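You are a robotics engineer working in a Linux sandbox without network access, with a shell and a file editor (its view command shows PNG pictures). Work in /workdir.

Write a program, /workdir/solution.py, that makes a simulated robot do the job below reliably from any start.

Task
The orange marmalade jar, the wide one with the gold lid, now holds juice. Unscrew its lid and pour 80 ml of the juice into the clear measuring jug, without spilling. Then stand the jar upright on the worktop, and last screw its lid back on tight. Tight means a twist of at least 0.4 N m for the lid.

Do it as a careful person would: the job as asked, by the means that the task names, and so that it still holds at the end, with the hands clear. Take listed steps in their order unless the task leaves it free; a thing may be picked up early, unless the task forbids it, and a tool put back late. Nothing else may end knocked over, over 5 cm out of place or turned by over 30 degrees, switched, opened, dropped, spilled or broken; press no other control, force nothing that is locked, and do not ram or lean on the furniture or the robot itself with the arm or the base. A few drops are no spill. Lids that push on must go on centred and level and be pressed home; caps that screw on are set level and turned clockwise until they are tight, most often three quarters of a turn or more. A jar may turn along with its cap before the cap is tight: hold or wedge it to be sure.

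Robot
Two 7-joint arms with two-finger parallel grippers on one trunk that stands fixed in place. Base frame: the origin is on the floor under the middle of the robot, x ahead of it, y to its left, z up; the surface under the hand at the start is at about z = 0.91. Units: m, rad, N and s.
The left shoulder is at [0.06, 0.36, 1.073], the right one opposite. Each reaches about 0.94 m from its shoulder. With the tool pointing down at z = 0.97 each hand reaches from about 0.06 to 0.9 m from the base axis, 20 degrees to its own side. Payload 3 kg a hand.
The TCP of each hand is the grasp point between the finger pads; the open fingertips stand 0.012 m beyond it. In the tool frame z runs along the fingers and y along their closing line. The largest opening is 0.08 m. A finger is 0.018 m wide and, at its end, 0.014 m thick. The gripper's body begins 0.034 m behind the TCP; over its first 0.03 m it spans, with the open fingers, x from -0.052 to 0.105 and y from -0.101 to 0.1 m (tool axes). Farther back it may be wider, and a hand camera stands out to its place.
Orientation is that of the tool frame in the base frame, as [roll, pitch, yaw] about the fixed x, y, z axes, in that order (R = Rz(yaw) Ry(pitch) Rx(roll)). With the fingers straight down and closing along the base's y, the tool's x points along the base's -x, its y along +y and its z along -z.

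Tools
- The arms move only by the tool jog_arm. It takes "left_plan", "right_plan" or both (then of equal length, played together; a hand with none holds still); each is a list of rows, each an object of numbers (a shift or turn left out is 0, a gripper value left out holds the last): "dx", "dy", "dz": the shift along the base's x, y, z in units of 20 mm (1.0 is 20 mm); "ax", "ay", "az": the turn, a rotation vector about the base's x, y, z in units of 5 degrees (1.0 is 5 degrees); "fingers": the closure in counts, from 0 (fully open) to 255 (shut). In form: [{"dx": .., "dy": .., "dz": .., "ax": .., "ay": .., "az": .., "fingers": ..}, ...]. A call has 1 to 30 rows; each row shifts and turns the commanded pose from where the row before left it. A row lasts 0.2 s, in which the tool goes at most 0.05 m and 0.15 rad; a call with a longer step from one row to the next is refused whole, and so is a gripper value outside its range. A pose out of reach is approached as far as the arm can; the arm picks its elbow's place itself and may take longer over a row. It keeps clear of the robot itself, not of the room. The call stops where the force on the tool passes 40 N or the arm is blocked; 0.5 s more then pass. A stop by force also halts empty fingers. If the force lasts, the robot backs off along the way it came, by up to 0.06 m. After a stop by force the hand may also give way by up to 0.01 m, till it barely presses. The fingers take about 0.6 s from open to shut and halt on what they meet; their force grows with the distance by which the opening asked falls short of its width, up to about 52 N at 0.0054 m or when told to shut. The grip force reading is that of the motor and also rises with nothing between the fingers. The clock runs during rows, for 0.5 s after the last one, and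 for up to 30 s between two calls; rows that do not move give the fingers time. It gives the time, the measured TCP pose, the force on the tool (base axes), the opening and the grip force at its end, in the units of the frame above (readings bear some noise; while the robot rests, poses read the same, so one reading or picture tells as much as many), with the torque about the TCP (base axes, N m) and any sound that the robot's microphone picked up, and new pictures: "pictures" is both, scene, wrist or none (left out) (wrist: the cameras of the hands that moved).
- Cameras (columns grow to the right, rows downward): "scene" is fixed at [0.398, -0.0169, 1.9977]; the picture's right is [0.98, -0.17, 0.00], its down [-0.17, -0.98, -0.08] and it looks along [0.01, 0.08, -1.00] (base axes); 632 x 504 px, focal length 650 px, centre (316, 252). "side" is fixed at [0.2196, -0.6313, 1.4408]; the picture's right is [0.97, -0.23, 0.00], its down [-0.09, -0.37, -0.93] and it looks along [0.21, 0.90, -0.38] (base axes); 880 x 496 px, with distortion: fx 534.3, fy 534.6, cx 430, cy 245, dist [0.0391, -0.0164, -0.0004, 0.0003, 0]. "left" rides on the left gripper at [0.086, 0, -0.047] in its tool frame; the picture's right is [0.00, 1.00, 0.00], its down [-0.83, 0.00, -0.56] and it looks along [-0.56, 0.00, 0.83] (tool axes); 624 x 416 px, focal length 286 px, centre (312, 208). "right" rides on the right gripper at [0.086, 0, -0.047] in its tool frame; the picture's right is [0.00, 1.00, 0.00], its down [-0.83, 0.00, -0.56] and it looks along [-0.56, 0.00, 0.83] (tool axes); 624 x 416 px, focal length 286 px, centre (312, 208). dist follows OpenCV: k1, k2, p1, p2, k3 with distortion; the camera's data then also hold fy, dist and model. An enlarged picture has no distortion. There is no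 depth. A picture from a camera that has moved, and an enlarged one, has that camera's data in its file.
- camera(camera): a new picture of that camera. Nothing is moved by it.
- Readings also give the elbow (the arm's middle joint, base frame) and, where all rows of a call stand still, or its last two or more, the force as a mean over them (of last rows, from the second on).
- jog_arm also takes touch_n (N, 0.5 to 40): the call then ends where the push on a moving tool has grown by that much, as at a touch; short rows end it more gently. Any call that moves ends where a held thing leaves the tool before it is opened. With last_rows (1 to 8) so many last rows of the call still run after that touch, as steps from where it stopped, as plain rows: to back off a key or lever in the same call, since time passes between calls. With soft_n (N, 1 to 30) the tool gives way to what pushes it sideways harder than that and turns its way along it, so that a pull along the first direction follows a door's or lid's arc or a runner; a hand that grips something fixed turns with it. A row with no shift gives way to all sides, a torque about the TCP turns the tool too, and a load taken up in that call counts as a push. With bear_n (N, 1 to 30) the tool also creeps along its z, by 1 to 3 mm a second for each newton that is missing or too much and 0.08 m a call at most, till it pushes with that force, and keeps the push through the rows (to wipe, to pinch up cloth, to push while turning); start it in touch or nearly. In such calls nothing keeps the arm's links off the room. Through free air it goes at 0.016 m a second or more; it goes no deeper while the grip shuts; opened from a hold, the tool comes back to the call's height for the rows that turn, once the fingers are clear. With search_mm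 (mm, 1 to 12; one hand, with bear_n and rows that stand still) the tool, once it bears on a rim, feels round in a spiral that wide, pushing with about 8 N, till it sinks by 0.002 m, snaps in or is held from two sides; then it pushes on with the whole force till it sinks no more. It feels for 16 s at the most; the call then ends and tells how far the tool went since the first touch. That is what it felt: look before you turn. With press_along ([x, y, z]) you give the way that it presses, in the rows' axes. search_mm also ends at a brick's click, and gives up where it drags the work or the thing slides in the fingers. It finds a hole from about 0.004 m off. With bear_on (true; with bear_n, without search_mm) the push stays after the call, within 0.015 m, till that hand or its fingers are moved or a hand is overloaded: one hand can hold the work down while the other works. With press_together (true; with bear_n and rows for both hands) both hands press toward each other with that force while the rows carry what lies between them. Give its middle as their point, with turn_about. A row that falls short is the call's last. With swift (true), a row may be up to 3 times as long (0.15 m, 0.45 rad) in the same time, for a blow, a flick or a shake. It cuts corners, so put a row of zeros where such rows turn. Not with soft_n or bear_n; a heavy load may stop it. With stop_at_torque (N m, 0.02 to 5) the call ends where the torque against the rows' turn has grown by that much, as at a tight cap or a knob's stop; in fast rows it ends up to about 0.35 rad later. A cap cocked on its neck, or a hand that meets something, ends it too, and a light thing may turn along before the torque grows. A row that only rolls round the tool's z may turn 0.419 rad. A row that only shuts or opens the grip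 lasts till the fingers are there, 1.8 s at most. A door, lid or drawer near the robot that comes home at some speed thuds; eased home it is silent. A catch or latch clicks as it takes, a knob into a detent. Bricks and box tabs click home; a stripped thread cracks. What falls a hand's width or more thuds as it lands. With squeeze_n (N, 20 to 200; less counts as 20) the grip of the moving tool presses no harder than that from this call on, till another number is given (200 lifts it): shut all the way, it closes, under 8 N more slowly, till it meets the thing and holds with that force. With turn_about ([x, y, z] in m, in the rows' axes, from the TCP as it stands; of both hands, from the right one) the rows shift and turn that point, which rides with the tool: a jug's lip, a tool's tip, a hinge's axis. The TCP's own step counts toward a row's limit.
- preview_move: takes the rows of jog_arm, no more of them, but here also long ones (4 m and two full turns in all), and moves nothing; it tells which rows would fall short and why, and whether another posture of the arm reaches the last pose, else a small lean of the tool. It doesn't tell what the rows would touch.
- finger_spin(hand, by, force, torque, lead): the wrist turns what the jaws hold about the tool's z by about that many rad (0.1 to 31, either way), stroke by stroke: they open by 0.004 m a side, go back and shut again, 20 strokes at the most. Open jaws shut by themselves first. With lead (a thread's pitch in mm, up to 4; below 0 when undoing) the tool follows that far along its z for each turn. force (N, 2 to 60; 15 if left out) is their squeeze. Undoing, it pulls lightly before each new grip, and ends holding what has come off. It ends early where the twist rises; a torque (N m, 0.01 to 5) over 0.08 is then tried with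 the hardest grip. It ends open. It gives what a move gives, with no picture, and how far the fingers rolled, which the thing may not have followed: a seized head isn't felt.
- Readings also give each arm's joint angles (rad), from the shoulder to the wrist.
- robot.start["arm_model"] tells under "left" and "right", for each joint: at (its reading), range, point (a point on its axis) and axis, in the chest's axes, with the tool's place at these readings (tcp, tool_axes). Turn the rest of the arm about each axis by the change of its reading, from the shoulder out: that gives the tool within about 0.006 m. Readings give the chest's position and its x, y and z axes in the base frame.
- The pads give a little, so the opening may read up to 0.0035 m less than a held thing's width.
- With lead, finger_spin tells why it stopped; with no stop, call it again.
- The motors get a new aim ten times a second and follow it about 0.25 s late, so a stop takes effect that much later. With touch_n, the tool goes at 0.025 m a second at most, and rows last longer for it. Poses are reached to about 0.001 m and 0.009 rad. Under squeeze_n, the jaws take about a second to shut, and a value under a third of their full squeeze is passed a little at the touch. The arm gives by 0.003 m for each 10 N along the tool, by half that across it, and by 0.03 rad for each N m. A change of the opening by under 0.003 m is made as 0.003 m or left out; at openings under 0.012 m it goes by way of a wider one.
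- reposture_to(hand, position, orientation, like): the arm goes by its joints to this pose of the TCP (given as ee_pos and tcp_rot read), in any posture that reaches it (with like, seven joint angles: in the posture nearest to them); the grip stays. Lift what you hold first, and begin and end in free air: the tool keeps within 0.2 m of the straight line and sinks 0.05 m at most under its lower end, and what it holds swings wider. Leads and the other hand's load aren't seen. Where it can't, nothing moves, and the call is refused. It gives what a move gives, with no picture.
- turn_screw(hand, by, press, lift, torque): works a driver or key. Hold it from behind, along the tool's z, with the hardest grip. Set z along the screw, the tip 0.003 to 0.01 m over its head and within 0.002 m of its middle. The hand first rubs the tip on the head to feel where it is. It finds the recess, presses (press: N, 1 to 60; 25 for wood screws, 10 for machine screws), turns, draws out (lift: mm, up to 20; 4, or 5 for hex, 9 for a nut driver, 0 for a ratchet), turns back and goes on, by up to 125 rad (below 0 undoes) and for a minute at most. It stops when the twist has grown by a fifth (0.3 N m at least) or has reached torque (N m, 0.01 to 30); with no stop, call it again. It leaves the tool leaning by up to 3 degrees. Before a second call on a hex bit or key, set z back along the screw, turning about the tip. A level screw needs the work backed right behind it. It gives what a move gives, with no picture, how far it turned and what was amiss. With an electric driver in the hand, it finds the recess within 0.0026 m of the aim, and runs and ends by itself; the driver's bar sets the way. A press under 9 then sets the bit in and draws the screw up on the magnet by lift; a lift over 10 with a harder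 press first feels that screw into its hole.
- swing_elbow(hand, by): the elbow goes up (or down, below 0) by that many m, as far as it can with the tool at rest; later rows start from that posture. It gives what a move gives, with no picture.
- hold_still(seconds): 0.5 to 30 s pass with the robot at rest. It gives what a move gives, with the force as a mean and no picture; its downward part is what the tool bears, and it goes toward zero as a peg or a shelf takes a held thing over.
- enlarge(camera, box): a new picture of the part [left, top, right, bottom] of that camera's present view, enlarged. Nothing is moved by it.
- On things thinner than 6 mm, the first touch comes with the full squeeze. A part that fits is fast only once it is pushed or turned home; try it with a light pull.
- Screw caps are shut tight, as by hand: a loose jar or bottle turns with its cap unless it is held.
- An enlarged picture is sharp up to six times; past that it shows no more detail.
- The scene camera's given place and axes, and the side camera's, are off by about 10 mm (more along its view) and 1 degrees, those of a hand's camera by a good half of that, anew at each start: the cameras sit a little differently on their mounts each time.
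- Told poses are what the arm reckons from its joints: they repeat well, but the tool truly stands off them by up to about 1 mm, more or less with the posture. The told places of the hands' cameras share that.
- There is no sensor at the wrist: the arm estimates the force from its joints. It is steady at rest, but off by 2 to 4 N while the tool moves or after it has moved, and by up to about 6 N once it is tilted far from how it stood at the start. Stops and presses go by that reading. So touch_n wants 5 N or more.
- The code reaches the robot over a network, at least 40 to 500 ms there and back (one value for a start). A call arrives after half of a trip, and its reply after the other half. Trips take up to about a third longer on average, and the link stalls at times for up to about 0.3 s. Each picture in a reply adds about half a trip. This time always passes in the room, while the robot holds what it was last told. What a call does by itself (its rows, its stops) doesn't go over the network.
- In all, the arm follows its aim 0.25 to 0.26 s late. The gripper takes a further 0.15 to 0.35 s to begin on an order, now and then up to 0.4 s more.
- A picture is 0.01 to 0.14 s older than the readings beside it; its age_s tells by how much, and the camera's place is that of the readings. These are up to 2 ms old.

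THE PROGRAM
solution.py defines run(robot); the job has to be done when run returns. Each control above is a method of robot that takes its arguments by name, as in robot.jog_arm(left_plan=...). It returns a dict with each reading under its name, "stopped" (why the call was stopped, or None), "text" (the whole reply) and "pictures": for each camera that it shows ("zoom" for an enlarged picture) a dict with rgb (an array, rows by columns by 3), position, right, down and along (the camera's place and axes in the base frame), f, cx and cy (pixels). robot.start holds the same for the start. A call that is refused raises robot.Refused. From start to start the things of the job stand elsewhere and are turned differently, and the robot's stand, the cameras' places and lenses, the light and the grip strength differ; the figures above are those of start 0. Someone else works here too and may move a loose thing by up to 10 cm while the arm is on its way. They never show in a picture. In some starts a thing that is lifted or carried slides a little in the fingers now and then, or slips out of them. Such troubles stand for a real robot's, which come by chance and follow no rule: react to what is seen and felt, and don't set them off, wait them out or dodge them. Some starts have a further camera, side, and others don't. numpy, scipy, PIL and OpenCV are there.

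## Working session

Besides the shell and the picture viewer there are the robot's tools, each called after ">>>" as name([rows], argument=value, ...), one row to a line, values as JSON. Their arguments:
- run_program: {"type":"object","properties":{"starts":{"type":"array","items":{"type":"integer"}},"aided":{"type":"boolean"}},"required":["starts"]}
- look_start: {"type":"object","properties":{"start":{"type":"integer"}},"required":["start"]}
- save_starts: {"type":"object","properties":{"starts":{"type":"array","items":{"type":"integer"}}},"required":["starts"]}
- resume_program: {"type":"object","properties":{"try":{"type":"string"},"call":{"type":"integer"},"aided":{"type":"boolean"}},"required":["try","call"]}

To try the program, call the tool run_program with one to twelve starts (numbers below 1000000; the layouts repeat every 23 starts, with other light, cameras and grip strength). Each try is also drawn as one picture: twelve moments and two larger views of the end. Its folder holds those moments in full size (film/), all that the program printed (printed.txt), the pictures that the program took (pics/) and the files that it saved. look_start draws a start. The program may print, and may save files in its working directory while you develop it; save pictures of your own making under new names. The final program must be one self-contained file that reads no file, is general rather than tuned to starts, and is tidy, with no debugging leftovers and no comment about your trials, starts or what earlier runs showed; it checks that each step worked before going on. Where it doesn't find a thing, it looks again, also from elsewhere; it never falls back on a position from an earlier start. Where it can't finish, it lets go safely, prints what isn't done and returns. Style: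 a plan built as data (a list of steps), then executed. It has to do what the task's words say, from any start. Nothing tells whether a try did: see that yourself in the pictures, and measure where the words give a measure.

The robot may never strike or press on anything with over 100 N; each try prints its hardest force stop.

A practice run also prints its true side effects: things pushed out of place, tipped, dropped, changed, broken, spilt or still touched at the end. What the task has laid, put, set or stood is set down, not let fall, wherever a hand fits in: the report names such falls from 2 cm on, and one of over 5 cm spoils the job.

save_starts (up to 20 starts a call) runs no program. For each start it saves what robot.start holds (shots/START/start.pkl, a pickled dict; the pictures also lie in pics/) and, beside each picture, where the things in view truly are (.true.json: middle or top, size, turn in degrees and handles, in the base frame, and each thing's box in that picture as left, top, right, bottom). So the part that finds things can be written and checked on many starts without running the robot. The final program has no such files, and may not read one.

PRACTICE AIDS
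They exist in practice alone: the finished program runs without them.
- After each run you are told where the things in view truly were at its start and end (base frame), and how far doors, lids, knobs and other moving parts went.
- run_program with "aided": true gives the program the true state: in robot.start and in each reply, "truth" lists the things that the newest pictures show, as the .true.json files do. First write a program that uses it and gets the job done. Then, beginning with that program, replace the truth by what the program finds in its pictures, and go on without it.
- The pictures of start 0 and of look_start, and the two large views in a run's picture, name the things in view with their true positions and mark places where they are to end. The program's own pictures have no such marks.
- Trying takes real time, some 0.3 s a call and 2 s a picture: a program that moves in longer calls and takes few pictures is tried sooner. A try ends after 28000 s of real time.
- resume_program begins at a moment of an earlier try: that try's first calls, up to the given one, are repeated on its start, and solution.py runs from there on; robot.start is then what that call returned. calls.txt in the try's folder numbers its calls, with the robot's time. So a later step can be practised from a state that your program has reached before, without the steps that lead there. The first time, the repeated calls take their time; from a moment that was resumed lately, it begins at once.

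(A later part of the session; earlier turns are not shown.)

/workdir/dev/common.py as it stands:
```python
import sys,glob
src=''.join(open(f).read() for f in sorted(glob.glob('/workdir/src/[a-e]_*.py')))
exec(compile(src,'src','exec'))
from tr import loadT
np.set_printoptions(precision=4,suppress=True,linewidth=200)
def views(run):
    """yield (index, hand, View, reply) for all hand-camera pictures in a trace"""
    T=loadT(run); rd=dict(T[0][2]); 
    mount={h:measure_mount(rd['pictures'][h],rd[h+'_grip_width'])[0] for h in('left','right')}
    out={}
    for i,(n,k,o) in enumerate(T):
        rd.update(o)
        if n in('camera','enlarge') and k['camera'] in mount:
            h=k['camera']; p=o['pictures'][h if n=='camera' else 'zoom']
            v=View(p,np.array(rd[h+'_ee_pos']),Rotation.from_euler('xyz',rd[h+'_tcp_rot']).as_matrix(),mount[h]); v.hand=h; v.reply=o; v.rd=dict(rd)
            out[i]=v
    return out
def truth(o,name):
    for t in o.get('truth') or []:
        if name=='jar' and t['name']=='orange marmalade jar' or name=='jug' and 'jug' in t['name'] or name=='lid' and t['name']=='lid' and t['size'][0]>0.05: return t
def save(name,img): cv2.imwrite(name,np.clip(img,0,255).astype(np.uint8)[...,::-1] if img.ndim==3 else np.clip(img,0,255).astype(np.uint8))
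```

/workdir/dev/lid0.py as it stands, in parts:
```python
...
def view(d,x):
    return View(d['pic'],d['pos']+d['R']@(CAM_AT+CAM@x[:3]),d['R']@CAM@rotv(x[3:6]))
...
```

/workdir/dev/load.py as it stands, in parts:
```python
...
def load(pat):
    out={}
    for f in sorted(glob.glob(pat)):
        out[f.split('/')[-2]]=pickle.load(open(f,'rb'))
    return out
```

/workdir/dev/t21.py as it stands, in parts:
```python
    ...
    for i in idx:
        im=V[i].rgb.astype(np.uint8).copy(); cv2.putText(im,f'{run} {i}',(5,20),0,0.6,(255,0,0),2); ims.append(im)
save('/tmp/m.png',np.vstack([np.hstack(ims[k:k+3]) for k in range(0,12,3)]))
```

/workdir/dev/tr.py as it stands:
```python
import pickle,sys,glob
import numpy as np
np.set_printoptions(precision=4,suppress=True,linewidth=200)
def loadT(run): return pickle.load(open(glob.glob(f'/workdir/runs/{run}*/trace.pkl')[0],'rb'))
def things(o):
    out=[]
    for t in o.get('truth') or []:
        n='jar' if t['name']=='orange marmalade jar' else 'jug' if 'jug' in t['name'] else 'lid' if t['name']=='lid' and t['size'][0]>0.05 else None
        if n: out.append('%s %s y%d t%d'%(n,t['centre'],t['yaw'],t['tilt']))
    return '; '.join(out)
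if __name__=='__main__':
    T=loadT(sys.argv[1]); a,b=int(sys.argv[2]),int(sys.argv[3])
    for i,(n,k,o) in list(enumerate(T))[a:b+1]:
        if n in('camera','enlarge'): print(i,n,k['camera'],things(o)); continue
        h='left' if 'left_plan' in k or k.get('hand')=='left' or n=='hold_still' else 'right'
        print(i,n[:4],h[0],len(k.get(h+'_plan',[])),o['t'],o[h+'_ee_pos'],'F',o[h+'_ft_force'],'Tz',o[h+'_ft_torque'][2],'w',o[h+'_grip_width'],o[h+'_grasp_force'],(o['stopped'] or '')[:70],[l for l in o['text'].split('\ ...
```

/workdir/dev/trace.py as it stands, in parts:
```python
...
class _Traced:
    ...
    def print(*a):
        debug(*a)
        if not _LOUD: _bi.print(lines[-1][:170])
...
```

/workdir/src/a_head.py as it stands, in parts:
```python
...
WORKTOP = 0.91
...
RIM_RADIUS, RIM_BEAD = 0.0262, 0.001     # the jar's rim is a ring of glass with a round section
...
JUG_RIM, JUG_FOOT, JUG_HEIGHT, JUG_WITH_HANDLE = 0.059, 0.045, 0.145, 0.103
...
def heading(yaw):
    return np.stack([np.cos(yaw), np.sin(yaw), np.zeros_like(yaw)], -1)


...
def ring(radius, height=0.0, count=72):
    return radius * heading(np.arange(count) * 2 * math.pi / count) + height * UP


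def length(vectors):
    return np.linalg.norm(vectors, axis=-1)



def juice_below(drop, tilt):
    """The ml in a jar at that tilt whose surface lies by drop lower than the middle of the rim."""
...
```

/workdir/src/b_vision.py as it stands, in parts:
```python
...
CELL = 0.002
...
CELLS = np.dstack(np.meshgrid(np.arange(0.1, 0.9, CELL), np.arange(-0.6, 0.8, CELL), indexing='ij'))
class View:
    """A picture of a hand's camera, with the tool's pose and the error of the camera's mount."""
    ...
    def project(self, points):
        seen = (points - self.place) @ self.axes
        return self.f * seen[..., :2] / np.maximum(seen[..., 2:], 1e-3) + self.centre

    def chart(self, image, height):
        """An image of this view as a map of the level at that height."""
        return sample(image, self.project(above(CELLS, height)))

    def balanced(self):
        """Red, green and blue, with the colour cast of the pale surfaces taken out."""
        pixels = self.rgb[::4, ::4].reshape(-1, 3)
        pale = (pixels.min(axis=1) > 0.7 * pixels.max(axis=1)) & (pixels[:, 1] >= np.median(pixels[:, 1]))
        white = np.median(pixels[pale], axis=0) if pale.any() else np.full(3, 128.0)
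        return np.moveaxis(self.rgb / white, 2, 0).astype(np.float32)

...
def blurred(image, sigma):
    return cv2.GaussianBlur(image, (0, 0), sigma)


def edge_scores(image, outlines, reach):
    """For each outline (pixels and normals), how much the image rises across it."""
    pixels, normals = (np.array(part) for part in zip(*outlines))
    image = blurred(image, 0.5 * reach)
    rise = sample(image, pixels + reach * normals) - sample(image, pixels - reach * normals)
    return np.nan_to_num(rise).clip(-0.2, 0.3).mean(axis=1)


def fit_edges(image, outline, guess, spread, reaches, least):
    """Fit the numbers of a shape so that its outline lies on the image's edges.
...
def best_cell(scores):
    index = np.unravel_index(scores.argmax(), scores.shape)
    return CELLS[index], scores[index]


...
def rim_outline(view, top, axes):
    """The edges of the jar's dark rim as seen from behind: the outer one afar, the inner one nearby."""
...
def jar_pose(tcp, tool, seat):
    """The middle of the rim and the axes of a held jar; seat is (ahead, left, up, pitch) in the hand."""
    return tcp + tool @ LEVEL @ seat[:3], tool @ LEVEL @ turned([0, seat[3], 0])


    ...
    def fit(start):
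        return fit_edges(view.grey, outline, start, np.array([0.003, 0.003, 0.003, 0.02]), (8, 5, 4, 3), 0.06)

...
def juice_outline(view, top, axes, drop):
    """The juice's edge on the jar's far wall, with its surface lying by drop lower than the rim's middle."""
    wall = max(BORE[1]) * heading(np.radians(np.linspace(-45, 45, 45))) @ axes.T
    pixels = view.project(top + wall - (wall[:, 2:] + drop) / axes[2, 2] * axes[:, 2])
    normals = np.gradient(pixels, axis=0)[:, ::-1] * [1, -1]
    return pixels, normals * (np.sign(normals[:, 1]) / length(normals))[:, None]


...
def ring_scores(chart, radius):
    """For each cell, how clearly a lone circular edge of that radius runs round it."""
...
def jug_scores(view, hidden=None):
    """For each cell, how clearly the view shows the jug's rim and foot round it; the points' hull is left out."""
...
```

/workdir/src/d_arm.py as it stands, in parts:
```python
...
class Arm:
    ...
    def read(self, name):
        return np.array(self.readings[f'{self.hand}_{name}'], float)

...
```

```bash
cd /workdir/dev; cat > t22.py <<'E'
from common import *
import re,pickle,os
def jugviews():
    out=[]
    for f in sorted(glob.glob('/workdir/runs/02[6-9]*/log.txt')+glob.glob('/workdir/runs/03*/log.txt')):
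        run=f.split('/')[-2]; L=open(f).read().split('\n'); V=None
        seats={int(m.group(1)):np.array(m.group(2).split(),float)/1000 for l in L for m in [re.match(r'\[(\d+)\] seat \[([^\]]*)\]$',l)] if m}
        for l in L:
            m=re.match(r'\[(\d+)\] (jug|gauge) ',l)
            if m:
                V=V or views(run); i=int(m.group(1)); v=V[i]; v.seat=seats[i]; t=truth(v.reply,'jug') or truth(loadT(run)[0][2],'jug')
                v.jug=np.array(t['centre'][:2])-.0155*heading(np.radians(t['yaw']))[:2]; v.jar=truth(v.reply,'jar')
                out.append((run,i,m.group(2),v))
    return out
if __name__=='__main__':
    J=jugviews()
    D=[]
    for run,i,kind,v in J:
        D.append((run,i,kind,dict(rgb=v.rgb.astype(np.uint8),f=v.f,cx=v.centre[0]+.5,cy=v.centre[1]+.5),v.tcp,v.tool,(v.place,v.axes),v.seat,v.jug,v.jar))
    pickle.dump(D,open('/tmp/J.pkl','wb')); print(len(D))
E
python3 t22.py
cat > t23.py <<'E'
from common import *
import pickle
def loadJ(kind):
    for run,i,k,pic,tcp,tool,(pl,ax),seat,jug,jar in pickle.load(open('/tmp/J.pkl','rb')):
        if k==kind:
            v=View(pic,tcp,tool,np.zeros(6)); v.place,v.axes=pl,ax; v.seat,v.jug,v.jar=seat,jug,jar
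            yield run,i,v
def hidden(view):
    top,axes=jar_pose(view.tcp,view.tool,view.seat*[1,1,1,0])
    fingers = view.tcp + np.array([(0, y, z) for y in (-0.07, 0.07) for z in (0.012, -0.03)]) @ view.tool.T
    return np.vstack([top + ring(RIM_RADIUS + 0.003) @ axes.T, fingers])
if __name__=='__main__':
  for run,i,v in loadJ('jug'):
    s=jug_scores(v,hidden(v)); d=length(CELLS-v.jug)
    a,b=best_cell(s*(d<.012)),best_cell(s*(d>.03)*(d<.13))
    print(run,i,'tilt %.0f'%np.degrees(-np.arcsin(v.tool[2,2])),'true %.2f'%a[1],np.round(1000*(a[0]-v.jug)),'rival %.2f'%b[1],np.round(1000*(b[0]-v.jug)))
    if (run,i)==('027_start16',94):
        g=blurred(v.grey,.8); cv2.fillConvexPoly(g, cv2.convexHull(v.project(hidden(v)).clip(-2000, 2000).astype(np.int32)), np.nan)
        save('/tmp/m.png',np.hstack([np.nan_to_num(v.chart(g,.144)-3)*120,np.nan_to_num(v.chart(g,.002)-3)*120,s*400]))
E
python3 t23.py | awk 'NR%2==0 || /start16/' | cut -c5-
```

```text
137
start11 77 tilt 57 true 0.56 [ 1. -3.] rival 0.17 [101. -59.]
start11 97 tilt 69 true 0.60 [1. 3.] rival 0.18 [25. 53.]
start10 84 tilt 63 true 0.64 [-3. -0.] rival 0.20 [-31. 112.]
start10 109 tilt 50 true 0.50 [1. 2.] rival 0.20 [69. 88.]
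start10 121 tilt 80 true 0.46 [1. 2.] rival 0.23 [-9. 46.]
start10 141 tilt 80 true 0.46 [-1.  2.] rival 0.25 [-13.  46.]
start12 83 tilt 62 true 0.67 [-1. -1.] rival 0.24 [-93.  73.]
start15 67 tilt 50 true 0.53 [1. 0.] rival 0.30 [-107.   48.]
start15 79 tilt 71 true 0.61 [1. 0.] rival 0.21 [-99. -36.]
start15 98 tilt 50 true 0.37 [-3.  0.] rival 0.26 [-107.   50.]
start15 106 tilt 50 true 0.38 [5. 2.] rival 0.28 [-107.   44.]
start15 114 tilt 51 true 0.40 [3. 4.] rival 0.25 [-111.   54.]
start15 122 tilt 52 true 0.40 [3. 2.] rival 0.25 [-107.   48.]
start15 130 tilt 51 true 0.41 [5. 2.] rival 0.29 [-107.   46.]
start16 67 tilt 49 true 0.43 [1. 4.] rival 0.37 [75.  6.]
start16 69 tilt 59 true 0.35 [-1.  2.] rival 0.26 [85. 36.]
start16 79 tilt 65 true 0.44 [1. 4.] rival 0.20 [83. 38.]
start16 94 tilt 49 true 0.41 [3. 6.] rival 0.41 [77.  6.]
start16 98 tilt 48 true 0.37 [1. 6.] rival 0.45 [107.   6.]
start16 102 tilt 48 true 0.37 [1. 4.] rival 0.45 [121.   6.]
start16 106 tilt 49 true 0.36 [-3.  6.] rival 0.45 [127.   6.]
start16 108 tilt 65 true 0.25 [1. 2.] rival 0.17 [ 19. 116.]
start16 112 tilt 49 true 0.41 [-3.  6.] rival 0.42 [129.   4.]
start16 114 tilt 66 true 0.23 [1. 2.] rival 0.17 [ 21. 108.]
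start16 118 tilt 49 true 0.38 [-3.  6.] rival 0.42 [129.   4.]
start16 120 tilt 65 true 0.23 [1. 2.] rival 0.17 [ 25. 108.]
start16 124 tilt 49 true 0.39 [-1.  6.] rival 0.39 [129.   4.]
start16 126 tilt 66 true 0.22 [1. 4.] rival 0.17 [ 21. 110.]
start16 130 tilt 49 true 0.44 [-3.  6.] rival 0.21 [111.  66.]
start16 134 tilt 49 true 0.42 [-3.  6.] rival 0.29 [129.   4.]
start16 136 tilt 66 true 0.24 [1. 2.] rival 0.18 [-11. 114.]
start17 84 tilt 58 true 0.42 [-3.  1.] rival 0.19 [-119.   25.]
start3 68 tilt 50 true 0.58 [-0.  0.] rival 0.26 [112. -32.]
start3 80 tilt 67 true 0.57 [2. 0.] rival 0.19 [-86.  38.]
start3 97 tilt 68 true 0.52 [-0.  2.] rival 0.19 [-110.   50.]
start4 83 tilt 60 true 0.67 [2. 0.] rival 0.19 [-38. 112.]
start4 103 tilt 74 true 0.64 [2. 2.] rival 0.19 [  58. -100.]
start6 86 tilt 60 true 0.48 [-2. -0.] rival 0.27 [-118.   14.]
start8 77 tilt 50 true 0.67 [-1.  2.] rival 0.28 [-89.  52.]
start8 89 tilt 66 true 0.59 [-1.  2.] rival 0.25 [-73.  48.]
start8 106 tilt 67 true 0.52 [3. 2.] rival 0.20 [-71.  48.]
start8 123 tilt 67 true 0.52 [-1.  2.] rival 0.20 [-77.  48.]
start8 140 tilt 67 true 0.53 [1. 2.] rival 0.21 [-79.  52.]
start8 157 tilt 67 true 0.54 [1. 4.] rival 0.20 [-93.  54.]
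start8 174 tilt 67 true 0.52 [1. 2.] rival 0.21 [-79.  50.]
```

View /tmp/m.png

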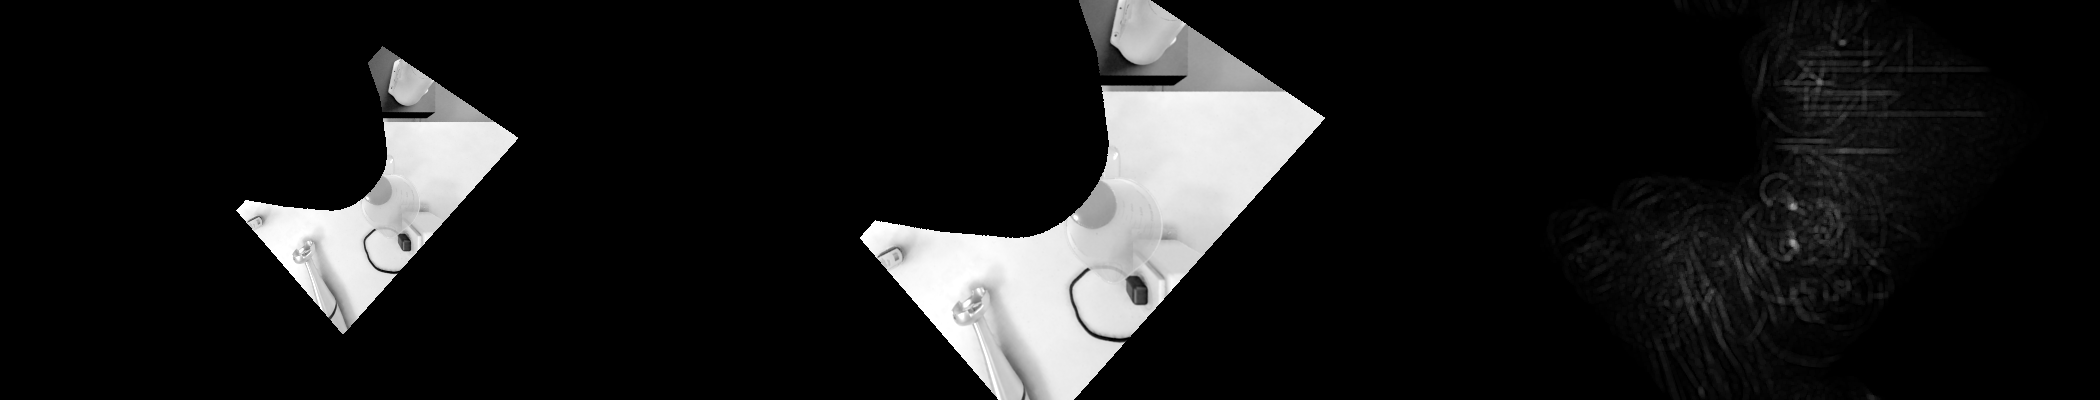

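```bash
cd /workdir/dev; cat t19.py | tail -30; cat > t24.py <<'E'
from t23 import *
def js2(view, hid, dark, foot=0.5):
    scores = 0
    green=view.balanced()[1]
    red=view.balanced()[0]
    mask=ndimage.binary_dilation(blurred(np.maximum(red,green),0.7)<dark,iterations=2)
    for height, radius, weight in ((JUG_HEIGHT - 0.001, JUG_RIM, 1.0), (0.002, JUG_FOOT, foot)):
        grey = blurred(view.grey, max(0.8, 0.4 * CELL * view.f / (view.place[2] - WORKTOP - height)))
        grey[mask]=np.nan
        if hid is not None:
            cv2.fillConvexPoly(grey, cv2.convexHull(view.project(hid).clip(-2000, 2000).astype(np.int32)), np.nan)
        scores += weight * ring_scores(view.chart(grey, height), radius)
    return scores
if __name__=='__main__':
  R=[]
  for k,(run,i,v) in enumerate(loadJ('jug')):
    if k%2 and 'start16' not in run: continue
    d=length(CELLS-v.jug); row=[]
    for dark in (0,0.45):
        s=js2(v,hidden(v),dark); row+=[(s*(d<.012)).max(),(s*(d>.03)*(d<.13)).max()]
    R.append(row)
    if row[0]<1.8*row[1] or row[2]<1.8*row[3]: print(run,i,np.round(row,2))
E
python3 t24.py
```

```text
from common import *
import time
V=views('020_start18'); jug=np.array([0.3377,0.164])
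ref=None
for i,v in V.items():
    t=np.degrees(-np.arcsin(v.tool[2,2]))
    if i<60 or v.hand!='left' or v.f>400 or i>125: continue
    t0=time.time(); seat=find_seat(v,np.array([0.004,0,0.045,0])); t1=time.time(); s2=find_seat(v,np.array([0.000,0,0.055,0.1])); t2=time.time()
    top,ax=jar_pose(v.tcp,v.tool,seat*[1,1,1,0]); ml=measure_juice(v,top,ax)
    hid=np.vstack([top+ring(0.029)@ax.T,top+ring(0.06,-0.045)@ax.T*1])
    hid=np.vstack([top+ring(0.029)@ax.T,v.tcp+np.array([(0,y,z) for y in(-.07,.07) for z in (0.012,-0.03)])@v.tool.T])
    sc=jug_scores(v,hid); c,s=best_cell(sc); rival=sc[length(CELLS-c)>0.03].max()
    print(i,'%.0f'%t,1000*seat,None if s2 is None else np.round(1000*(s2-seat),1),'%.2fs %.2fs'%(t1-t0,t2-t1),ml and '%.1f'%ml,'jug',np.round(1000*(c-jug)),'%.2f %.2f'%(s,rival))
print([round(np.degrees(tilt_that_keeps(m)),1) for m in (125.3,94.9,61.3,46.4,26.5,200,250)])
027_start15 94 [0.39 0.28 0.43 0.23]
027_start15 102 [0.38 0.24 0.45 0.22]
027_start15 110 [0.38 0.26 0.44 0.22]
027_start15 118 [0.38 0.26 0.47 0.24]
027_start15 126 [0.37 0.26 0.44 0.23]
027_start16 67 [0.43 0.37 0.45 0.27]
027_start16 69 [0.35 0.26 0.38 0.21]
027_start16 94 [0.41 0.41 0.4  0.3 ]
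027_start16 98 [0.37 0.45 0.37 0.31]
027_start16 102 [0.37 0.45 0.38 0.35]
027_start16 106 [0.36 0.45 0.37 0.25]
027_start16 108 [0.25 0.17 0.23 0.17]
027_start16 112 [0.41 0.42 0.42 0.24]
027_start16 114 [0.23 0.17 0.22 0.18]
027_start16 118 [0.38 0.42 0.38 0.27]
027_start16 120 [0.23 0.17 0.21 0.18]
027_start16 124 [0.39 0.39 0.4  0.24]
027_start16 126 [0.22 0.17 0.19 0.18]
027_start16 130 [0.44 0.21 0.44 0.26]
027_start16 134 [0.42 0.29 0.43 0.25]
027_start16 136 [0.24 0.18 0.23 0.19]
027_start3 95 [0.44 0.27 0.44 0.27]
```

```bash
cd /workdir/dev; cat > t25.py <<'E'
from t23 import *
def fit_fixed(view,guess):
    def outline(s): return rim_outline(view,*jar_pose(view.tcp,view.tool,np.r_[s,0]))
    return fit_edges(view.grey,outline,guess[:3],np.full(3,.003),(4,3),0.06)
def mj(view, top, axes):
    red, _, blue = view.balanced()
    orange = (red - blue) / (red + blue + 0.1)
    drops = np.arange(0.0, 0.1, 0.0005)
    scores = edge_scores(orange, (juice_outline(view, top, axes, drop) for drop in drops), 3.0)
    (drop,), share = fit_edges(orange, lambda fit: juice_outline(view, top, axes, fit[0]), [drops[scores.argmax()]], np.array([0.005]), (4, 3), 0.03)
    return juice_below(drop, math.acos(min(axes[2, 2], 1.0))),share
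if __name__=='__main__':
  A=sorted(list(loadJ('jug'))+list(loadJ('gauge')),key=lambda a:a[:2]); last=None;n=0
  for run,i,v in A:
    t=np.degrees(-np.arcsin(v.tool[2,2]))
    if run!=last: print('\n'+run,end=': '); n=0
    last=run; n+=1
    if t>55 or n>12: continue
    s,sh=fit_fixed(v,v.seat); ml,share=mj(v,*jar_pose(v.tcp,v.tool,np.r_[s,0]))
    print('[%d t%.0f %.1f,%.1f: %.1f/%.2f]'%(i,t,1000*s[0],1000*s[2],ml,share),end=' ')
E
python3 t25.py
```

```text
026_start11: [73 t20 5.2,45.5: 152.0/1.00] [75 t50 5.8,45.1: 130.3/0.53] [85 t21 5.2,45.5: 89.9/0.89] [95 t20 5.1,45.6: 76.5/0.84] [105 t20 5.1,45.6: 73.7/0.84] 
027_start10: [80 t20 6.7,44.9: 114.3/0.96] [82 t50 6.8,44.8: 106.3/0.29] [92 t20 6.8,44.9: 57.1/0.73] [102 t20 7.6,45.1: 40.3/0.56] [104 t20 7.6,45.1: 40.5/0.56] [106 t20 7.6,45.1: 40.5/0.56] [109 t50 7.2,45.2: 42.5/0.91] [119 t20 5.0,45.4: 65.0/0.87] 
027_start12: [79 t20 5.4,44.2: 118.8/1.00] [81 t50 5.4,44.2: 115.2/0.62] [91 t20 5.4,44.3: 60.6/0.98] [101 t20 5.4,44.3: 37.4/1.00] 
027_start15: [65 t20 5.7,44.7: 117.4/1.00] [67 t50 5.7,44.7: 109.3/0.33] [77 t20 5.6,44.8: 65.0/0.78] [87 t20 5.6,44.8: 41.9/0.58] [89 t20 5.6,44.8: 42.2/0.67] [91 t20 5.6,44.8: 42.1/0.64] [94 t50 5.5,44.9: 44.8/0.82] [98 t50 5.5,44.9: 42.5/0.84] [102 t50 5.5,44.9: 43.0/0.73] [106 t50 4.8,45.3: 44.9/0.87] 
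027_start16: [65 t20 5.8,45.6: 123.0/0.87] [67 t49 6.4,45.3: 113.5/0.31] [77 t18 6.4,45.3: 84.3/0.73] [87 t18 6.3,45.3: 50.7/0.64] [89 t18 6.4,45.3: 51.0/0.62] [91 t18 6.4,45.3: 50.9/0.62] [94 t49 6.3,45.3: 51.9/0.98] [98 t48 6.5,45.2: 53.9/0.98] [102 t48 5.9,45.5: 53.6/0.98] [106 t49 5.8,45.5: 54.8/0.87] 
027_start17: [80 t20 6.0,44.9: 146.4/0.98] [82 t50 6.0,45.0: 112.0/0.42] [92 t20 5.9,45.0: 90.0/1.00] [102 t20 5.9,45.0: 63.8/1.00] 
027_start3: [66 t20 6.3,44.4: 140.8/0.87] [68 t50 6.3,44.3: 130.0/0.62] [78 t20 6.2,44.5: 87.1/0.93] [88 t20 6.2,44.5: 61.2/0.67] [90 t20 6.1,44.5: 61.0/0.64] [92 t20 6.2,44.5: 61.0/0.67] [95 t50 6.2,44.4: 60.2/0.96] [105 t20 6.1,44.5: 61.3/0.62] 
027_start4: [79 t20 5.0,45.8: 127.0/1.00] [81 t50 5.0,45.7: 110.2/0.24] [91 t20 4.9,45.9: 78.4/1.00] [101 t20 4.9,45.9: 54.2/0.91] [111 t20 4.9,45.9: 49.2/0.78] 
027_start6: [82 t20 6.7,43.6: 130.9/0.93] [84 t50 6.6,43.8: 106.0/0.38] [94 t20 6.6,43.7: 69.1/0.96] [104 t20 6.6,43.8: 51.6/0.96] 
027_start8: [75 t20 6.0,44.2: 143.4/0.89] [77 t50 5.9,44.3: 131.7/0.67] [87 t20 6.1,44.2: 91.0/0.78] [97 t20 6.1,44.3: 67.5/0.62] [99 t20 6.1,44.3: 67.6/0.64] [101 t20 6.1,44.3: 67.6/0.64] [104 t50 5.9,44.3: 67.9/0.96] [114 t20 6.0,44.2: 67.9/0.64] [116 t20 6.0,44.3: 68.0/0.69] 
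```

```bash
cd /workdir; grep -E "seat|stood" runs/027_start10/log.txt | tr '\n' ';' | sed 's/seat//g; s/  */ /g'; echo; python3 dev/tr.py 027_start10 76 165 | grep camera | cut -c1-70;  grep -E "seat|stood" runs/027_start15/log.txt | tr '\n' ';' | sed 's/seat//g; s/  */ /g'
```

```text
[70] [ 0.0085 -0.0001 0.0454 0. ] 0.0123 [0.0004 0. 0.0049] [-0.0014 0.001 0.0069];[72] [ 7.9698 -0.1292 45.3082 1.9718];[75] [ 6.6085 -0.0781 45.4333 17.5869];[80] [ 6.5511 -0.1051 45.4259 21.9311];[82] [ 6.5417 -0.0854 45.4102 21.7166];[84] [ 6.6918 -0.1469 45.1935 16.811 ];[92] [ 6.5639 -0.0857 45.4604 21.5056];[94] [ 6.2867 -0.0228 45.3374 12.5882];[102] [ 7.3093 -0.0773 45.4526 12.2427];[104] [ 7.3192 -0.0895 45.4403 12.0752];[106] [ 7.314 -0.0809 45.4456 12.4463];[109] [ 6.9715 -0.0647 45.4223 5.049 ];[111] [ 6.926 -0.0371 45.4118 5.429 ];[119] [ 5.3921 -0.0412 45.6178 -49.3794];[121] [ 5.4261 -0.0356 45.4813 -51.0925];[129] [ 5.4662 -0.0215 45.5394 -52.4303];[131] [ 5.4297 -0.0458 45.4635 -50.5072];[139] [ 5.4842 -0.0236 45.535 -52.9659];[141] [ 5.3831 -0.0319 45.5096 -49.7134];[149] [ 5.4829 -0.032 45.532 -52.9065];[152] [ 8.6159 -0.1816 39.3607 45.1679];[155] stood [ 0.355 -0.2101 0.9729] [ 1. -3.5 -2.5];[157] [15.5571 -0.0166 38.4875 32.8573];[160] [ 9.484 -0.1554 44.7161 13.8638];[161] [ 9.5009 -0.1531 44.7121 14.041 ];
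80 camera left jar [0.297, 0.09, 1.17] y-9 t20; jug [0.402, 0.183, 0.9
82 camera left jar [0.287, 0.082, 1.171] y-19 t50; jug [0.402, 0.183, 
84 camera left jar [0.349, 0.132, 1.126] y-27 t63; jug [0.402, 0.183, 
88 camera left jar [0.351, 0.136, 1.113] y-43 t82; jug [0.402, 0.183, 
92 camera left jar [0.392, 0.171, 1.17] y-9 t20; jug [0.402, 0.183, 0.
94 camera left jar [0.348, 0.134, 1.12] y-35 t73; jug [0.402, 0.183, 0
98 camera left jar [0.352, 0.137, 1.108] y-45 t86; jug [0.402, 0.183, 
102 camera left jar [0.394, 0.172, 1.169] y-7 t19; jug [0.402, 0.183, 
104 camera left jar [0.394, 0.172, 1.169] y-7 t19; jug [0.402, 0.183, 
106 camera left jar [0.394, 0.172, 1.169] y-7 t19; jug [0.402, 0.183, 
109 camera left jar [0.287, 0.081, 1.171] y-17 t49; jug [0.402, 0.183,
111 camera left jar [0.351, 0.136, 1.119] y-33 t73; jug [0.402, 0.183,
115 camera left jar [0.354, 0.138, 1.111] y-38 t78; jug [0.402, 0.183,
119 camera left jar [0.396, 0.174, 1.169] y-6 t16; jug [0.402, 0.183, 
121 camera left jar [0.352, 0.136, 1.117] y-36 t75; jug [0.402, 0.183,
125 camera left jar [0.355, 0.138, 1.109] y-44 t84; jug [0.402, 0.183,
129 camera left jar [0.395, 0.172, 1.17] y-7 t20; jug [0.402, 0.183, 0
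131 camera left jar [0.352, 0.136, 1.117] y-36 t75; jug [0.402, 0.183,
135 camera left jar [0.355, 0.139, 1.109] y-45 t86; jug [0.402, 0.183,
139 camera left jar [0.395, 0.173, 1.17] y-7 t20; jug [0.402, 0.183, 0
141 camera left jar [0.352, 0.137, 1.117] y-36 t76; jug [0.402, 0.183,
145 camera left jar [0.355, 0.139, 1.107] y-47 t87; jug [0.402, 0.183,
149 camera left jar [0.395, 0.173, 1.17] y-7 t19; jug [0.402, 0.183, 0
152 camera left jar [0.365, -0.213, 1.156] y-64 t2; jug [0.402, 0.183,
157 camera left jar [0.367, -0.214, 0.961] y-64 t0; jug [0.402, 0.183,
160 camera left jar [0.367, -0.214, 0.961] y-64 t0; jug [0.402, 0.183,
161 camera left jar [0.367, -0.214, 0.961] y-64 t0; jug [0.402, 0.183,
163 camera right jar [0.367, -0.214, 0.961] y-64 t0; jug [0.402, 0.183
165 camera right jar [0.367, -0.214, 0.961] y-64 t0; jug [0.402, 0.183
[55] [0.0084 0.0002 0.0453 0. ] 0.009654 [ 0.0004 -0. 0.0051] [-0.0011 -0.0007 0.0065];[57] [ 7.9626 1.3429 45.2524 6.092 ];[60] [ 5.1115 0.4301 45.2137 6.9783];[65] [ 5.6423 0.1906 44.7532 1.2247];[67] [ 5.4518 0.3386 44.9649 6.1107];[69] [ 5.6031 0.2094 44.8058 3.5163];[77] [ 5.4073 0.3057 44.9888 5.4981];[79] [ 5.6315 0.1976 44.7723 1.9997];[87] [ 5.3947 0.2979 44.9952 5.0359];[89] [ 5.4597 0.2684 44.953 3.9731];[91] [ 5.4072 0.2971 44.9875 4.7042];[94] [ 5.299 0.3691 45.0609 5.3176];[98] [ 5.2891 0.3721 45.0654 5.9459];[102] [ 5.2899 0.3577 45.0756 6.1367];[106] [ 5.2932 0.4214 44.8851 -16.5128];[110] [ 5.3184 0.4293 44.8685 -17.1648];[114] [ 5.342 0.4 44.8334 -17.6789];[118] [ 5.3599 0.4094 44.8276 -17.7219];[122] [ 5.3645 0.4003 44.8184 -18.2334];[126] [ 5.367 0.4077 44.8169 -18.3677];[130] [ 5.375 0.3964 44.8215 -18.1964];[132] [ 5.341 0.1143 44.393 -37.8278];[140] [ 5.1176 0.2425 44.6067 -34.4815];[143] [ 5.3635 0.3375 44.8517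 -18.9424];[146] stood [0.4791 0.0215 0.9678] [1.6 3. 4.7];[148] [ 6.4291 0.254 44.4327 -19.4139];[151] [10.0112 0.3324 45.7563 8.1456];[152] [10.028 0.3425 45.7422 8.263 ];
```

```bash
cd /workdir/dev; cat > t26.py <<'E'
from t23 import *
A=sorted(list(loadJ('jug'))+list(loadJ('gauge')),key=lambda a:a[:2]); last=None
for run,i,v in A:
    t=np.degrees(-np.arcsin(v.tool[2,2]))
    if run!=last: print('\n'+run,end=': '); n=0
    last=run; n+=1
    if n<14 and v.jar: print('%d:%.1f/%.1f'%(i,v.jar['tilt']-t,np.degrees(v.seat[3])),end=' ')
print(v.jar)
E
python3 t26.py
```

```text
026_start11: 73:0.3/-0.0 75:-0.1/-0.5 77:0.0/-0.7 85:-0.0/-0.1 87:0.1/-0.4 95:0.2/-0.0 97:-0.5/-0.4 105:-0.4/-0.1 
027_start10: 80:0.3/1.3 82:-0.2/1.2 84:0.2/1.0 92:0.4/1.2 94:-0.1/0.7 102:-0.8/0.7 104:-0.8/0.7 106:-0.8/0.7 109:-0.7/0.3 111:-0.1/0.3 119:-4.0/-2.8 121:-4.7/-2.9 129:-4.1/-3.0 
027_start12: 79:0.2/0.9 81:0.1/0.8 83:-0.2/1.0 91:0.3/0.9 93:-0.3/1.1 101:-0.1/0.9 
027_start15: 65:-0.1/0.1 67:0.2/0.4 69:-0.3/0.2 77:-0.5/0.3 79:0.0/0.1 87:-0.3/0.3 89:-0.3/0.2 91:-0.3/0.3 94:-0.0/0.3 98:0.3/0.3 102:0.1/0.4 106:-2.1/-0.9 110:-2.4/-1.0 
027_start16: 65:-0.2/0.1 67:0.2/0.5 69:-0.1/0.7 77:-0.2/0.4 79:-0.1/0.7 87:-0.1/0.4 89:-0.1/0.3 91:-0.1/0.4 94:0.3/0.6 98:-0.3/0.4 102:-0.1/0.0 106:0.2/0.0 108:-0.3/-0.1 
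027_start17: 80:0.2/0.7 82:-0.0/0.7 84:-0.1/0.6 92:-0.2/0.7 94:0.3/0.5 102:0.2/0.8 
027_start3: 66:0.1/0.6 68:-0.1/0.8 70:0.5/1.1 78:-0.3/0.7 80:-0.0/0.9 88:-0.3/0.6 90:-0.3/0.7 92:-0.3/0.7 95:0.3/0.8 97:0.4/0.6 105:0.0/0.6 
027_start4: 79:0.1/0.3 81:-0.1/0.2 83:-0.3/0.2 91:-0.1/0.1 93:-0.6/0.3 101:0.0/0.2 103:-0.6/0.0 111:-0.6/0.1 
027_start6: 82:-0.1/0.6 84:0.2/0.7 86:-0.1/0.5 94:0.0/0.6 96:0.4/0.3 104:0.1/0.5 
027_start8: 75:0.0/-0.3 77:0.1/0.1 79:-0.2/-0.1 87:-0.2/0.1 89:-0.4/0.2 97:-0.2/0.2 99:-0.2/0.1 101:-0.2/0.1 104:0.2/0.3 106:0.1/0.2 114:-0.1/0.1 116:-0.1/0.2 118:-0.1/0.2 {'name': 'orange marmalade jar', 'centre': [0.304, 0.317, 1.171], 'size': [0.072, 0.072, 0.103], 'yaw': -132.0, 'tilt': 20, 'foot_top_z': [1.106, 1.235]}
```

```bash
cd /workdir/dev; cat > t27.py <<'E'
import pickle,glob,numpy as np,sys
for f in sorted(glob.glob('/workdir/runs/%s*/trace.pkl'%sys.argv[1])):
    try: T=pickle.load(open(f,'rb'))
    except Exception: continue
    last={}; out=[]; gripped=False
    for i,(n,k,o) in enumerate(T):
        if any('fingers' in r for p in('left_plan','right_plan') for r in k.get(p,[])): gripped=True
        for t in o.get('truth') or []:
            key=t['name']+str(round(t['size'][0],2)); c=np.array(t.get('centre') or t.get('top') or [0,0,0])
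            if key in last and np.linalg.norm(c-last[key])>0.008 and not (gripped and ('marmalade' in key or key=='lid0.06')): out.append((i,key,(c-last[key]).round(3).tolist()))
            last[key]=c
    if out: print(f.split('/')[-2],out[:4])
E
python3 t27.py 0; cat x5.py
```

```text
import pickle
def low_view(yaw,pitch): return level_tool(yaw,pitch)@turned([0,0,math.pi])
def run(robot):
    T=pickle.load(open('/workdir/runs/020_start18/trace.pkl','rb')); st=dict(T[0][2])
    for n,k,o in T[1:]: st.update({a:b for a,b in o.items() if a!='pictures'})
    robot.start=st; job=Job(robot); job.calibrate=None; H,A=job.holder,job.opener
    for a in (H,A): a.mount=measure_mount(st['pictures'][a.hand],0.0798)[0]
    jug=np.array([0.3377,0.164])
    H.go(H.tcp+[0.03,0.12,0.15],pace=0.5)
    for yaw in (90,70):
        yaw=math.radians(yaw); R=low_view(yaw,math.radians(50))
        tcp=above(jug,0.055)-0.22*heading(yaw)-R@CAMERA_AT
        A.go(tcp+0.15*UP,R); A.go(tcp,R); v=A.look()
        u,w=v.project(above(jug,0.03)); A.look([int(u-78),int(w-52),int(u+78),int(w+52)])
        A.go(tcp+0.05*UP,R); v=A.look()
        u,w=v.project(above(jug,0.03)); A.look([int(u-78),int(w-52),int(u+78),int(w+52)])Traceback (most recent call last):
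  File "/workdir/dev/t27.py", line 9, in <module>
    key=t['name']+str(round(t['size'][0],2)); c=np.array(t.get('centre') or t.get('top') or [0,0,0])
                            ~^^^^^^^^
KeyError: 'size'
```

```bash
cd /workdir/dev; sed -i "s/t\['size'\]\[0\]/t.get('size',[0])[0]/" t27.py; python3 t27.py 0 | cut -c1-250; ls ../runs | wc -l; ls ../runs | tr '\n' ' '
```

```text
025_start18 [(1, 'orange marmalade jar0.07', [0.031, 0.12, 0.15])]
49
003_start0 004_start0 005_start0 006_start0 007_start0 008_start0 009_start13 010_start1 010_start11 010_start13 010_start14 010_start18 010_start19 010_start2 010_start21 010_start22 010_start5 010_start7 010_start9 011_start5 012_start5 013_start5 014_start5 015_start5 016_start0 017_start5 018_start5 019_start5 020_start11 020_start18 020_start5 021_start5 022_start5 023_start18 023_start5 024_start18 024_start5 025_start18 026_start11 027_start10 027_start12 027_start15 027_start16 027_start17 027_start20 027_start3 027_start4 027_start6 027_start8 
```

```bash
cd /workdir/dev; cat > t28.py <<'E'
from common import *
ims=[]
for run,idx in [('027_start6',(72,74,107,112))]:
    V=views(run)
    for i in idx:
        im=V[i].rgb.astype(np.uint8).copy(); cv2.putText(im,f'{run} {i}',(5,20),0,0.6,(255,0,0),2); ims.append(im); print(i,truth(V[i].reply,'jar'),V[i].tcp,V[i].tool[:,2])
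save('/tmp/m.png',np.vstack([np.hstack(ims[k:k+2]) for k in range(0,4,2)]))
E
python3 t28.py; python3 tr.py 027_start6 72 78
```

```text
72 {'name': 'orange marmalade jar', 'centre': [0.421, 0.031, 0.962], 'size': [0.072, 0.072, 0.103], 'yaw': 138.0, 'tilt': 0, 'foot_top_z': [0.91, 1.013]} [0.4139 0.0307 0.9666] [1.     0.0094 0.0002]
74 {'name': 'orange marmalade jar', 'centre': [0.419, 0.026, 0.961], 'size': [0.072, 0.072, 0.103], 'yaw': 143.0, 'tilt': 0, 'foot_top_z': [0.91, 1.013]} [0.4139 0.0305 0.9666] [ 0.9999  0.0106 -0.0002]
107 {'name': 'orange marmalade jar', 'centre': [0.421, 0.027, 1.16], 'size': [0.072, 0.072, 0.103], 'yaw': 136.0, 'tilt': 0, 'foot_top_z': [1.108, 1.212]} [0.4167 0.0271 1.1663] [ 0.9999  0.0124 -0.0037]
112 {'name': 'orange marmalade jar', 'centre': [0.42, 0.021, 0.961], 'size': [0.072, 0.072, 0.103], 'yaw': 136.0, 'tilt': 0, 'foot_top_z': [0.91, 1.013]} [0.4167 0.0266 0.968 ] [1.     0.0036 0.0032]
72 camera left jar [0.421, 0.031, 0.962] y138 t0; jug [0.343, 0.385, 0.982] y-78 t0; lid [0.421, -0.13, 0.917] y81 t0
73 jog_ l 1 154.1 [0.4139, 0.0305, 0.9666] F [-2.2, -1.9, 0.5] Tz 0.15 w 0.0801 0.1  
74 camera left jar [0.419, 0.026, 0.961] y143 t0; jug [0.343, 0.385, 0.982] y-78 t0; lid [0.421, -0.13, 0.917] y81 t0
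75 jog_ l 2 155.7 [0.4164, 0.0265, 0.9668] F [-1.6, 0.1, 0.3] Tz 0.12 w 0.0801 0.1  
76 jog_ l 1 157.3 [0.4164, 0.0264, 0.9668] F [-1.7, -1.0, 0.7] Tz 0.19 w 0.0706 40.1  
77 camera left jar [0.419, 0.027, 0.961] y143 t0; jug [0.343, 0.385, 0.982] y-78 t0; lid [0.421, -0.13, 0.917] y81 t0
78 jog_ l 14 161.3 [0.4158, 0.027, 1.1358] F [-2.9, -1.5, -3.7] Tz 0.07 w 0.0691 40.4  
```

View /tmp/m.png

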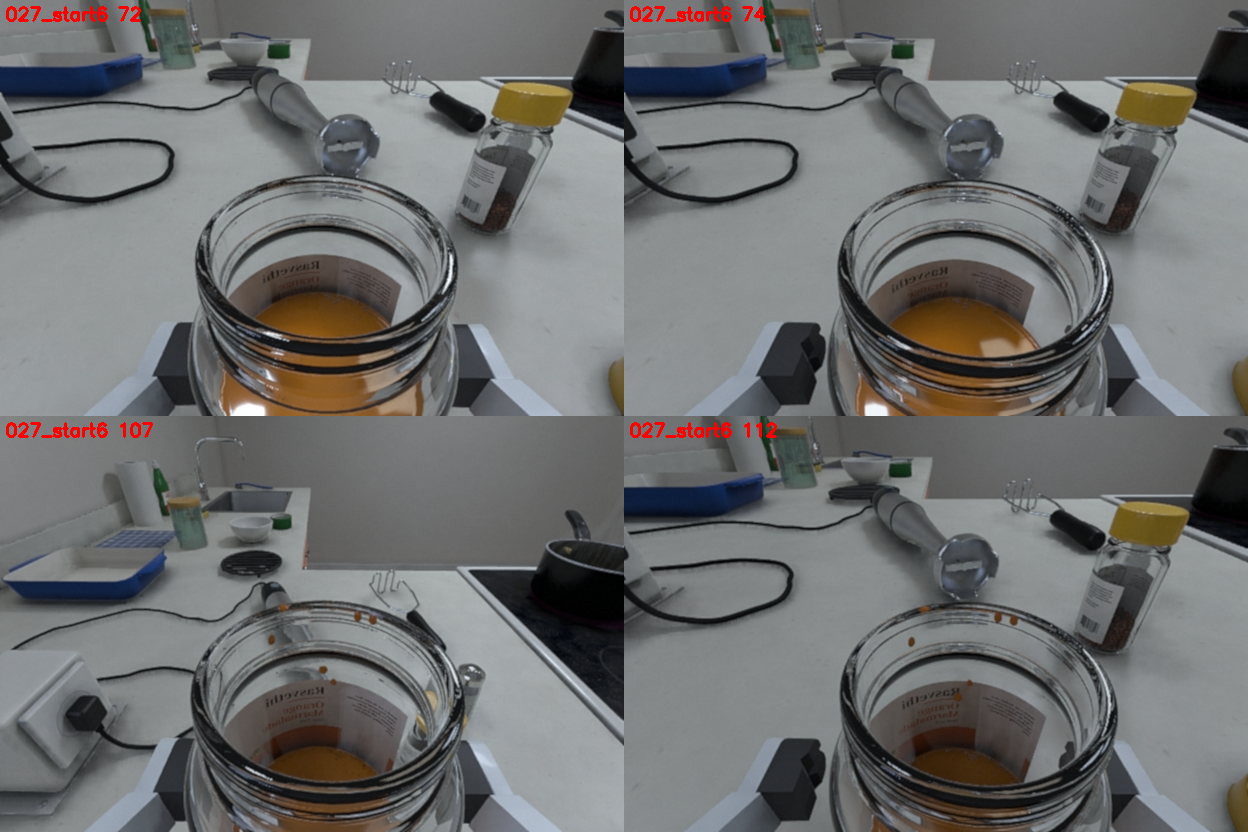

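```bash
cd /workdir; for s in 3 4 10 12 15 17; do echo "--- $s"; grep -E "stroke|pull|lid off|on neck|turned|nudged|shut off" runs/027_start$s/log.txt | sed 's/  */ /g; s/stopped in row \([0-9]*\).*/STOP\1/' | cut -d' ' -f2- | tr '\n' ';'; echo; done
```

```text
--- 3
stroke [ 0.4691 -0.0372 1.0198] [-0.1 2. 1.6] -0.01;stroke [ 0.4694 -0.0374 1.0206] [-2.2 3.8 -0.1] 0.04;stroke [ 0.469 -0.0372 1.0218] [0.4 1.5 1.2] 0.04;pull 0.0005 [-0.3 2.1 -2.2];stroke [ 0.469 -0.0377 1.0222] [-1.3 2.1 -2.3] -0.04;pull 0.0032 [-1.6 1.1 -2.6];lid off by [ 0.0091 -2.0165 -0.8823] 0.7361;on neck [0.2768 1.8556 3.4613];turned [ 0.4696 -0.0385 1.0199] 89.64 0.06 -0.09 ;turned [ 0.4694 -0.0379 1.019 ] 89.81 0.12 -0.02 ;turned [ 0.4695 -0.0381 1.0176] 88.15 0.65 0.74 ;shut off by [ 0.7427 -0.2555 0.1859] 0.7639;
--- 4
stroke [ 0.4813 -0.1801 1.0203] [-0.3 0.1 0.3] -0.28;stroke [ 0.4813 -0.1801 1.021 ] [-0.8 0.3 0.4] -0.1;stroke [ 0.4814 -0.1802 1.0221] [0.3 1.9 2.4] -0.16;pull 0.0008 [ 2.6 2.1 -3.9];stroke [ 0.4813 -0.1808 1.0233] [-0.9 0.3 -0.7] 0.09;pull 0.0028 [-1.2 0.5 -1.3];lid off by [ 0.5367 -1.289 -0.5721] 0.7639;on neck [-0.6089 0.3821 2.7948];turned [ 0.4807 -0.1812 1.0203] 89.83 0 -0.01 ;turned [ 0.4808 -0.1813 1.0174] 89.54 0.08 0.03 ;turned [ 0.4807 -0.1811 1.0135] 88.51 0.95 0.71 ;shut off by [ 0.4321 -0.0294 -0.2575] 0.7361;
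--- 10
stroke [ 0.3599 -0.2107 1.0193] [-2.7 0.2 0.6] 0.45;stroke [ 0.3594 -0.2107 1.0208] [-3. 0.8 0.7] 0.21;stroke [ 0.3594 -0.211 1.0219] [-1.9 1. -1.1] 0.16;pull 0.0016 [-0.9 0.5 -8.6];stroke [ 0.3597 -0.2108 1.0232] [-2.4 1.2 1.7] 0.14;pull 0.0029 [-1.8 1.3 2. ];lid off by [-0.1572 -0.6782 0.2143] 0.7222;on neck [0.8004 0.5028 2.7381];turned [ 0.3676 -0.2134 1.0205] 90.05 -0.15 0.1 ;turned [ 0.3675 -0.2133 1.0178] 90.05 -0.13 -0.02 ;turned [ 0.3676 -0.2137 1.0175] 72.86 -0.15 -0.14 STOP18;nudged 0.55 0.39;nudged 0.6 0.52;nudged 0.79 0.4;shut off by [-0.1077 -0.8021 0.0915] 0.75;
--- 12
stroke [ 0.3896 -0.1193 1.0194] [-1.6 0.8 0.4] -0.15;stroke [ 0.3895 -0.1199 1.0201] [ 0.5 0.3 -3.1] -0.36;stroke [ 0.39 -0.1192 1.0218] [-0.6 0.8 -1. ] -0.28;pull 0.0007 [-0.2 1.2 -6.2];stroke [ 0.3896 -0.1197 1.0228] [ 0. 2.3 -0.7] -0.35;pull 0.0023 [-0.8 1.7 -1.3];lid off by [-0.2911 -0.8504 -0.3627] 0.7639;on neck [0.3868 0.8247 3.0544];turned [ 0.39 -0.1206 1.0208] 90.01 0.05 0 ;turned [ 0.3898 -0.1203 1.0171] 89.72 0.1 0.03 ;turned [ 0.39 -0.1206 1.0142] 76.83 -0.14 -0.03 STOP19;nudged 0.51 0.55;nudged 0.58 0.5;nudged 0.67 0.67;shut off by [ 1.0083 0.3211 -0.3099] 0.7361;
--- 15
stroke [0.4835 0.0201 1.0187] [-1.2 0.6 -1.5] 0.09;stroke [0.484 0.0201 1.0208] [ 1.1 1.6 -1.7] -0.05;stroke [0.4839 0.0203 1.0224] [-1.9 -0.1 -1.3] -0.05;pull 0.0013 [-0.2 0.1 -6.2];stroke [0.4846 0.0201 1.0232] [-1.3 0.3 -1.2] 0.17;pull 0.0034 [ 0. -0.5 -1.6];lid off by [ 1.0285 -0.9677 -2.2731] 0.75;on neck [-0.6902 1.0193 4.2672];turned [0.485 0.0222 1.0197] 89.67 -0.01 0.04 ;turned [0.4848 0.0221 1.0187] 89.56 -0.02 0.02 ;turned [0.4858 0.0217 1.015 ] 73.28 -0.28 -0.08 STOP18;nudged 0.37 0.35;nudged 0.41 0.38;nudged 0.48 0.55;nudged 0.58 0.73;nudged 0.74 0.72;shut off by [0.1714 0.0218 0.2218] 0.8056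;
--- 17
stroke [0.4512 0.0601 1.0197] [-1.4 0.6 2.7] 0.01;stroke [0.4514 0.06 1.0201] [-0.8 1.4 -0.1] -0.09;stroke [0.4512 0.06 1.0214] [ 0. 4.4 -0.5] -0.18;pull 0.0006 [ 0.1 2.6 -6.4];stroke [0.4515 0.0595 1.0226] [0.1 2.2 0.6] -0.08;pull 0.003 [ 0.1 2.3 -1. ];lid off by [ 0.5527 -0.345 -1.8212] 0.7917;on neck [-0.2728 0.8824 4.0314];turned [0.4516 0.06 1.0199] 89.74 0.15 0.05 ;turned [0.4517 0.0602 1.0165] 90.03 0.06 0.07 ;turned [0.4519 0.0604 1.0135] 73.53 -0.27 -0.27 STOP18;nudged 0.21 0.29;nudged 0.45 0.38;nudged 0.32 0.57;nudged 0.36 0.6;nudged 0.46 0.55;nudged 0.5 0.56;nudged 0.86 0.83;shut off by [0.3038 0.1018 0.1621] 0.6944;
```

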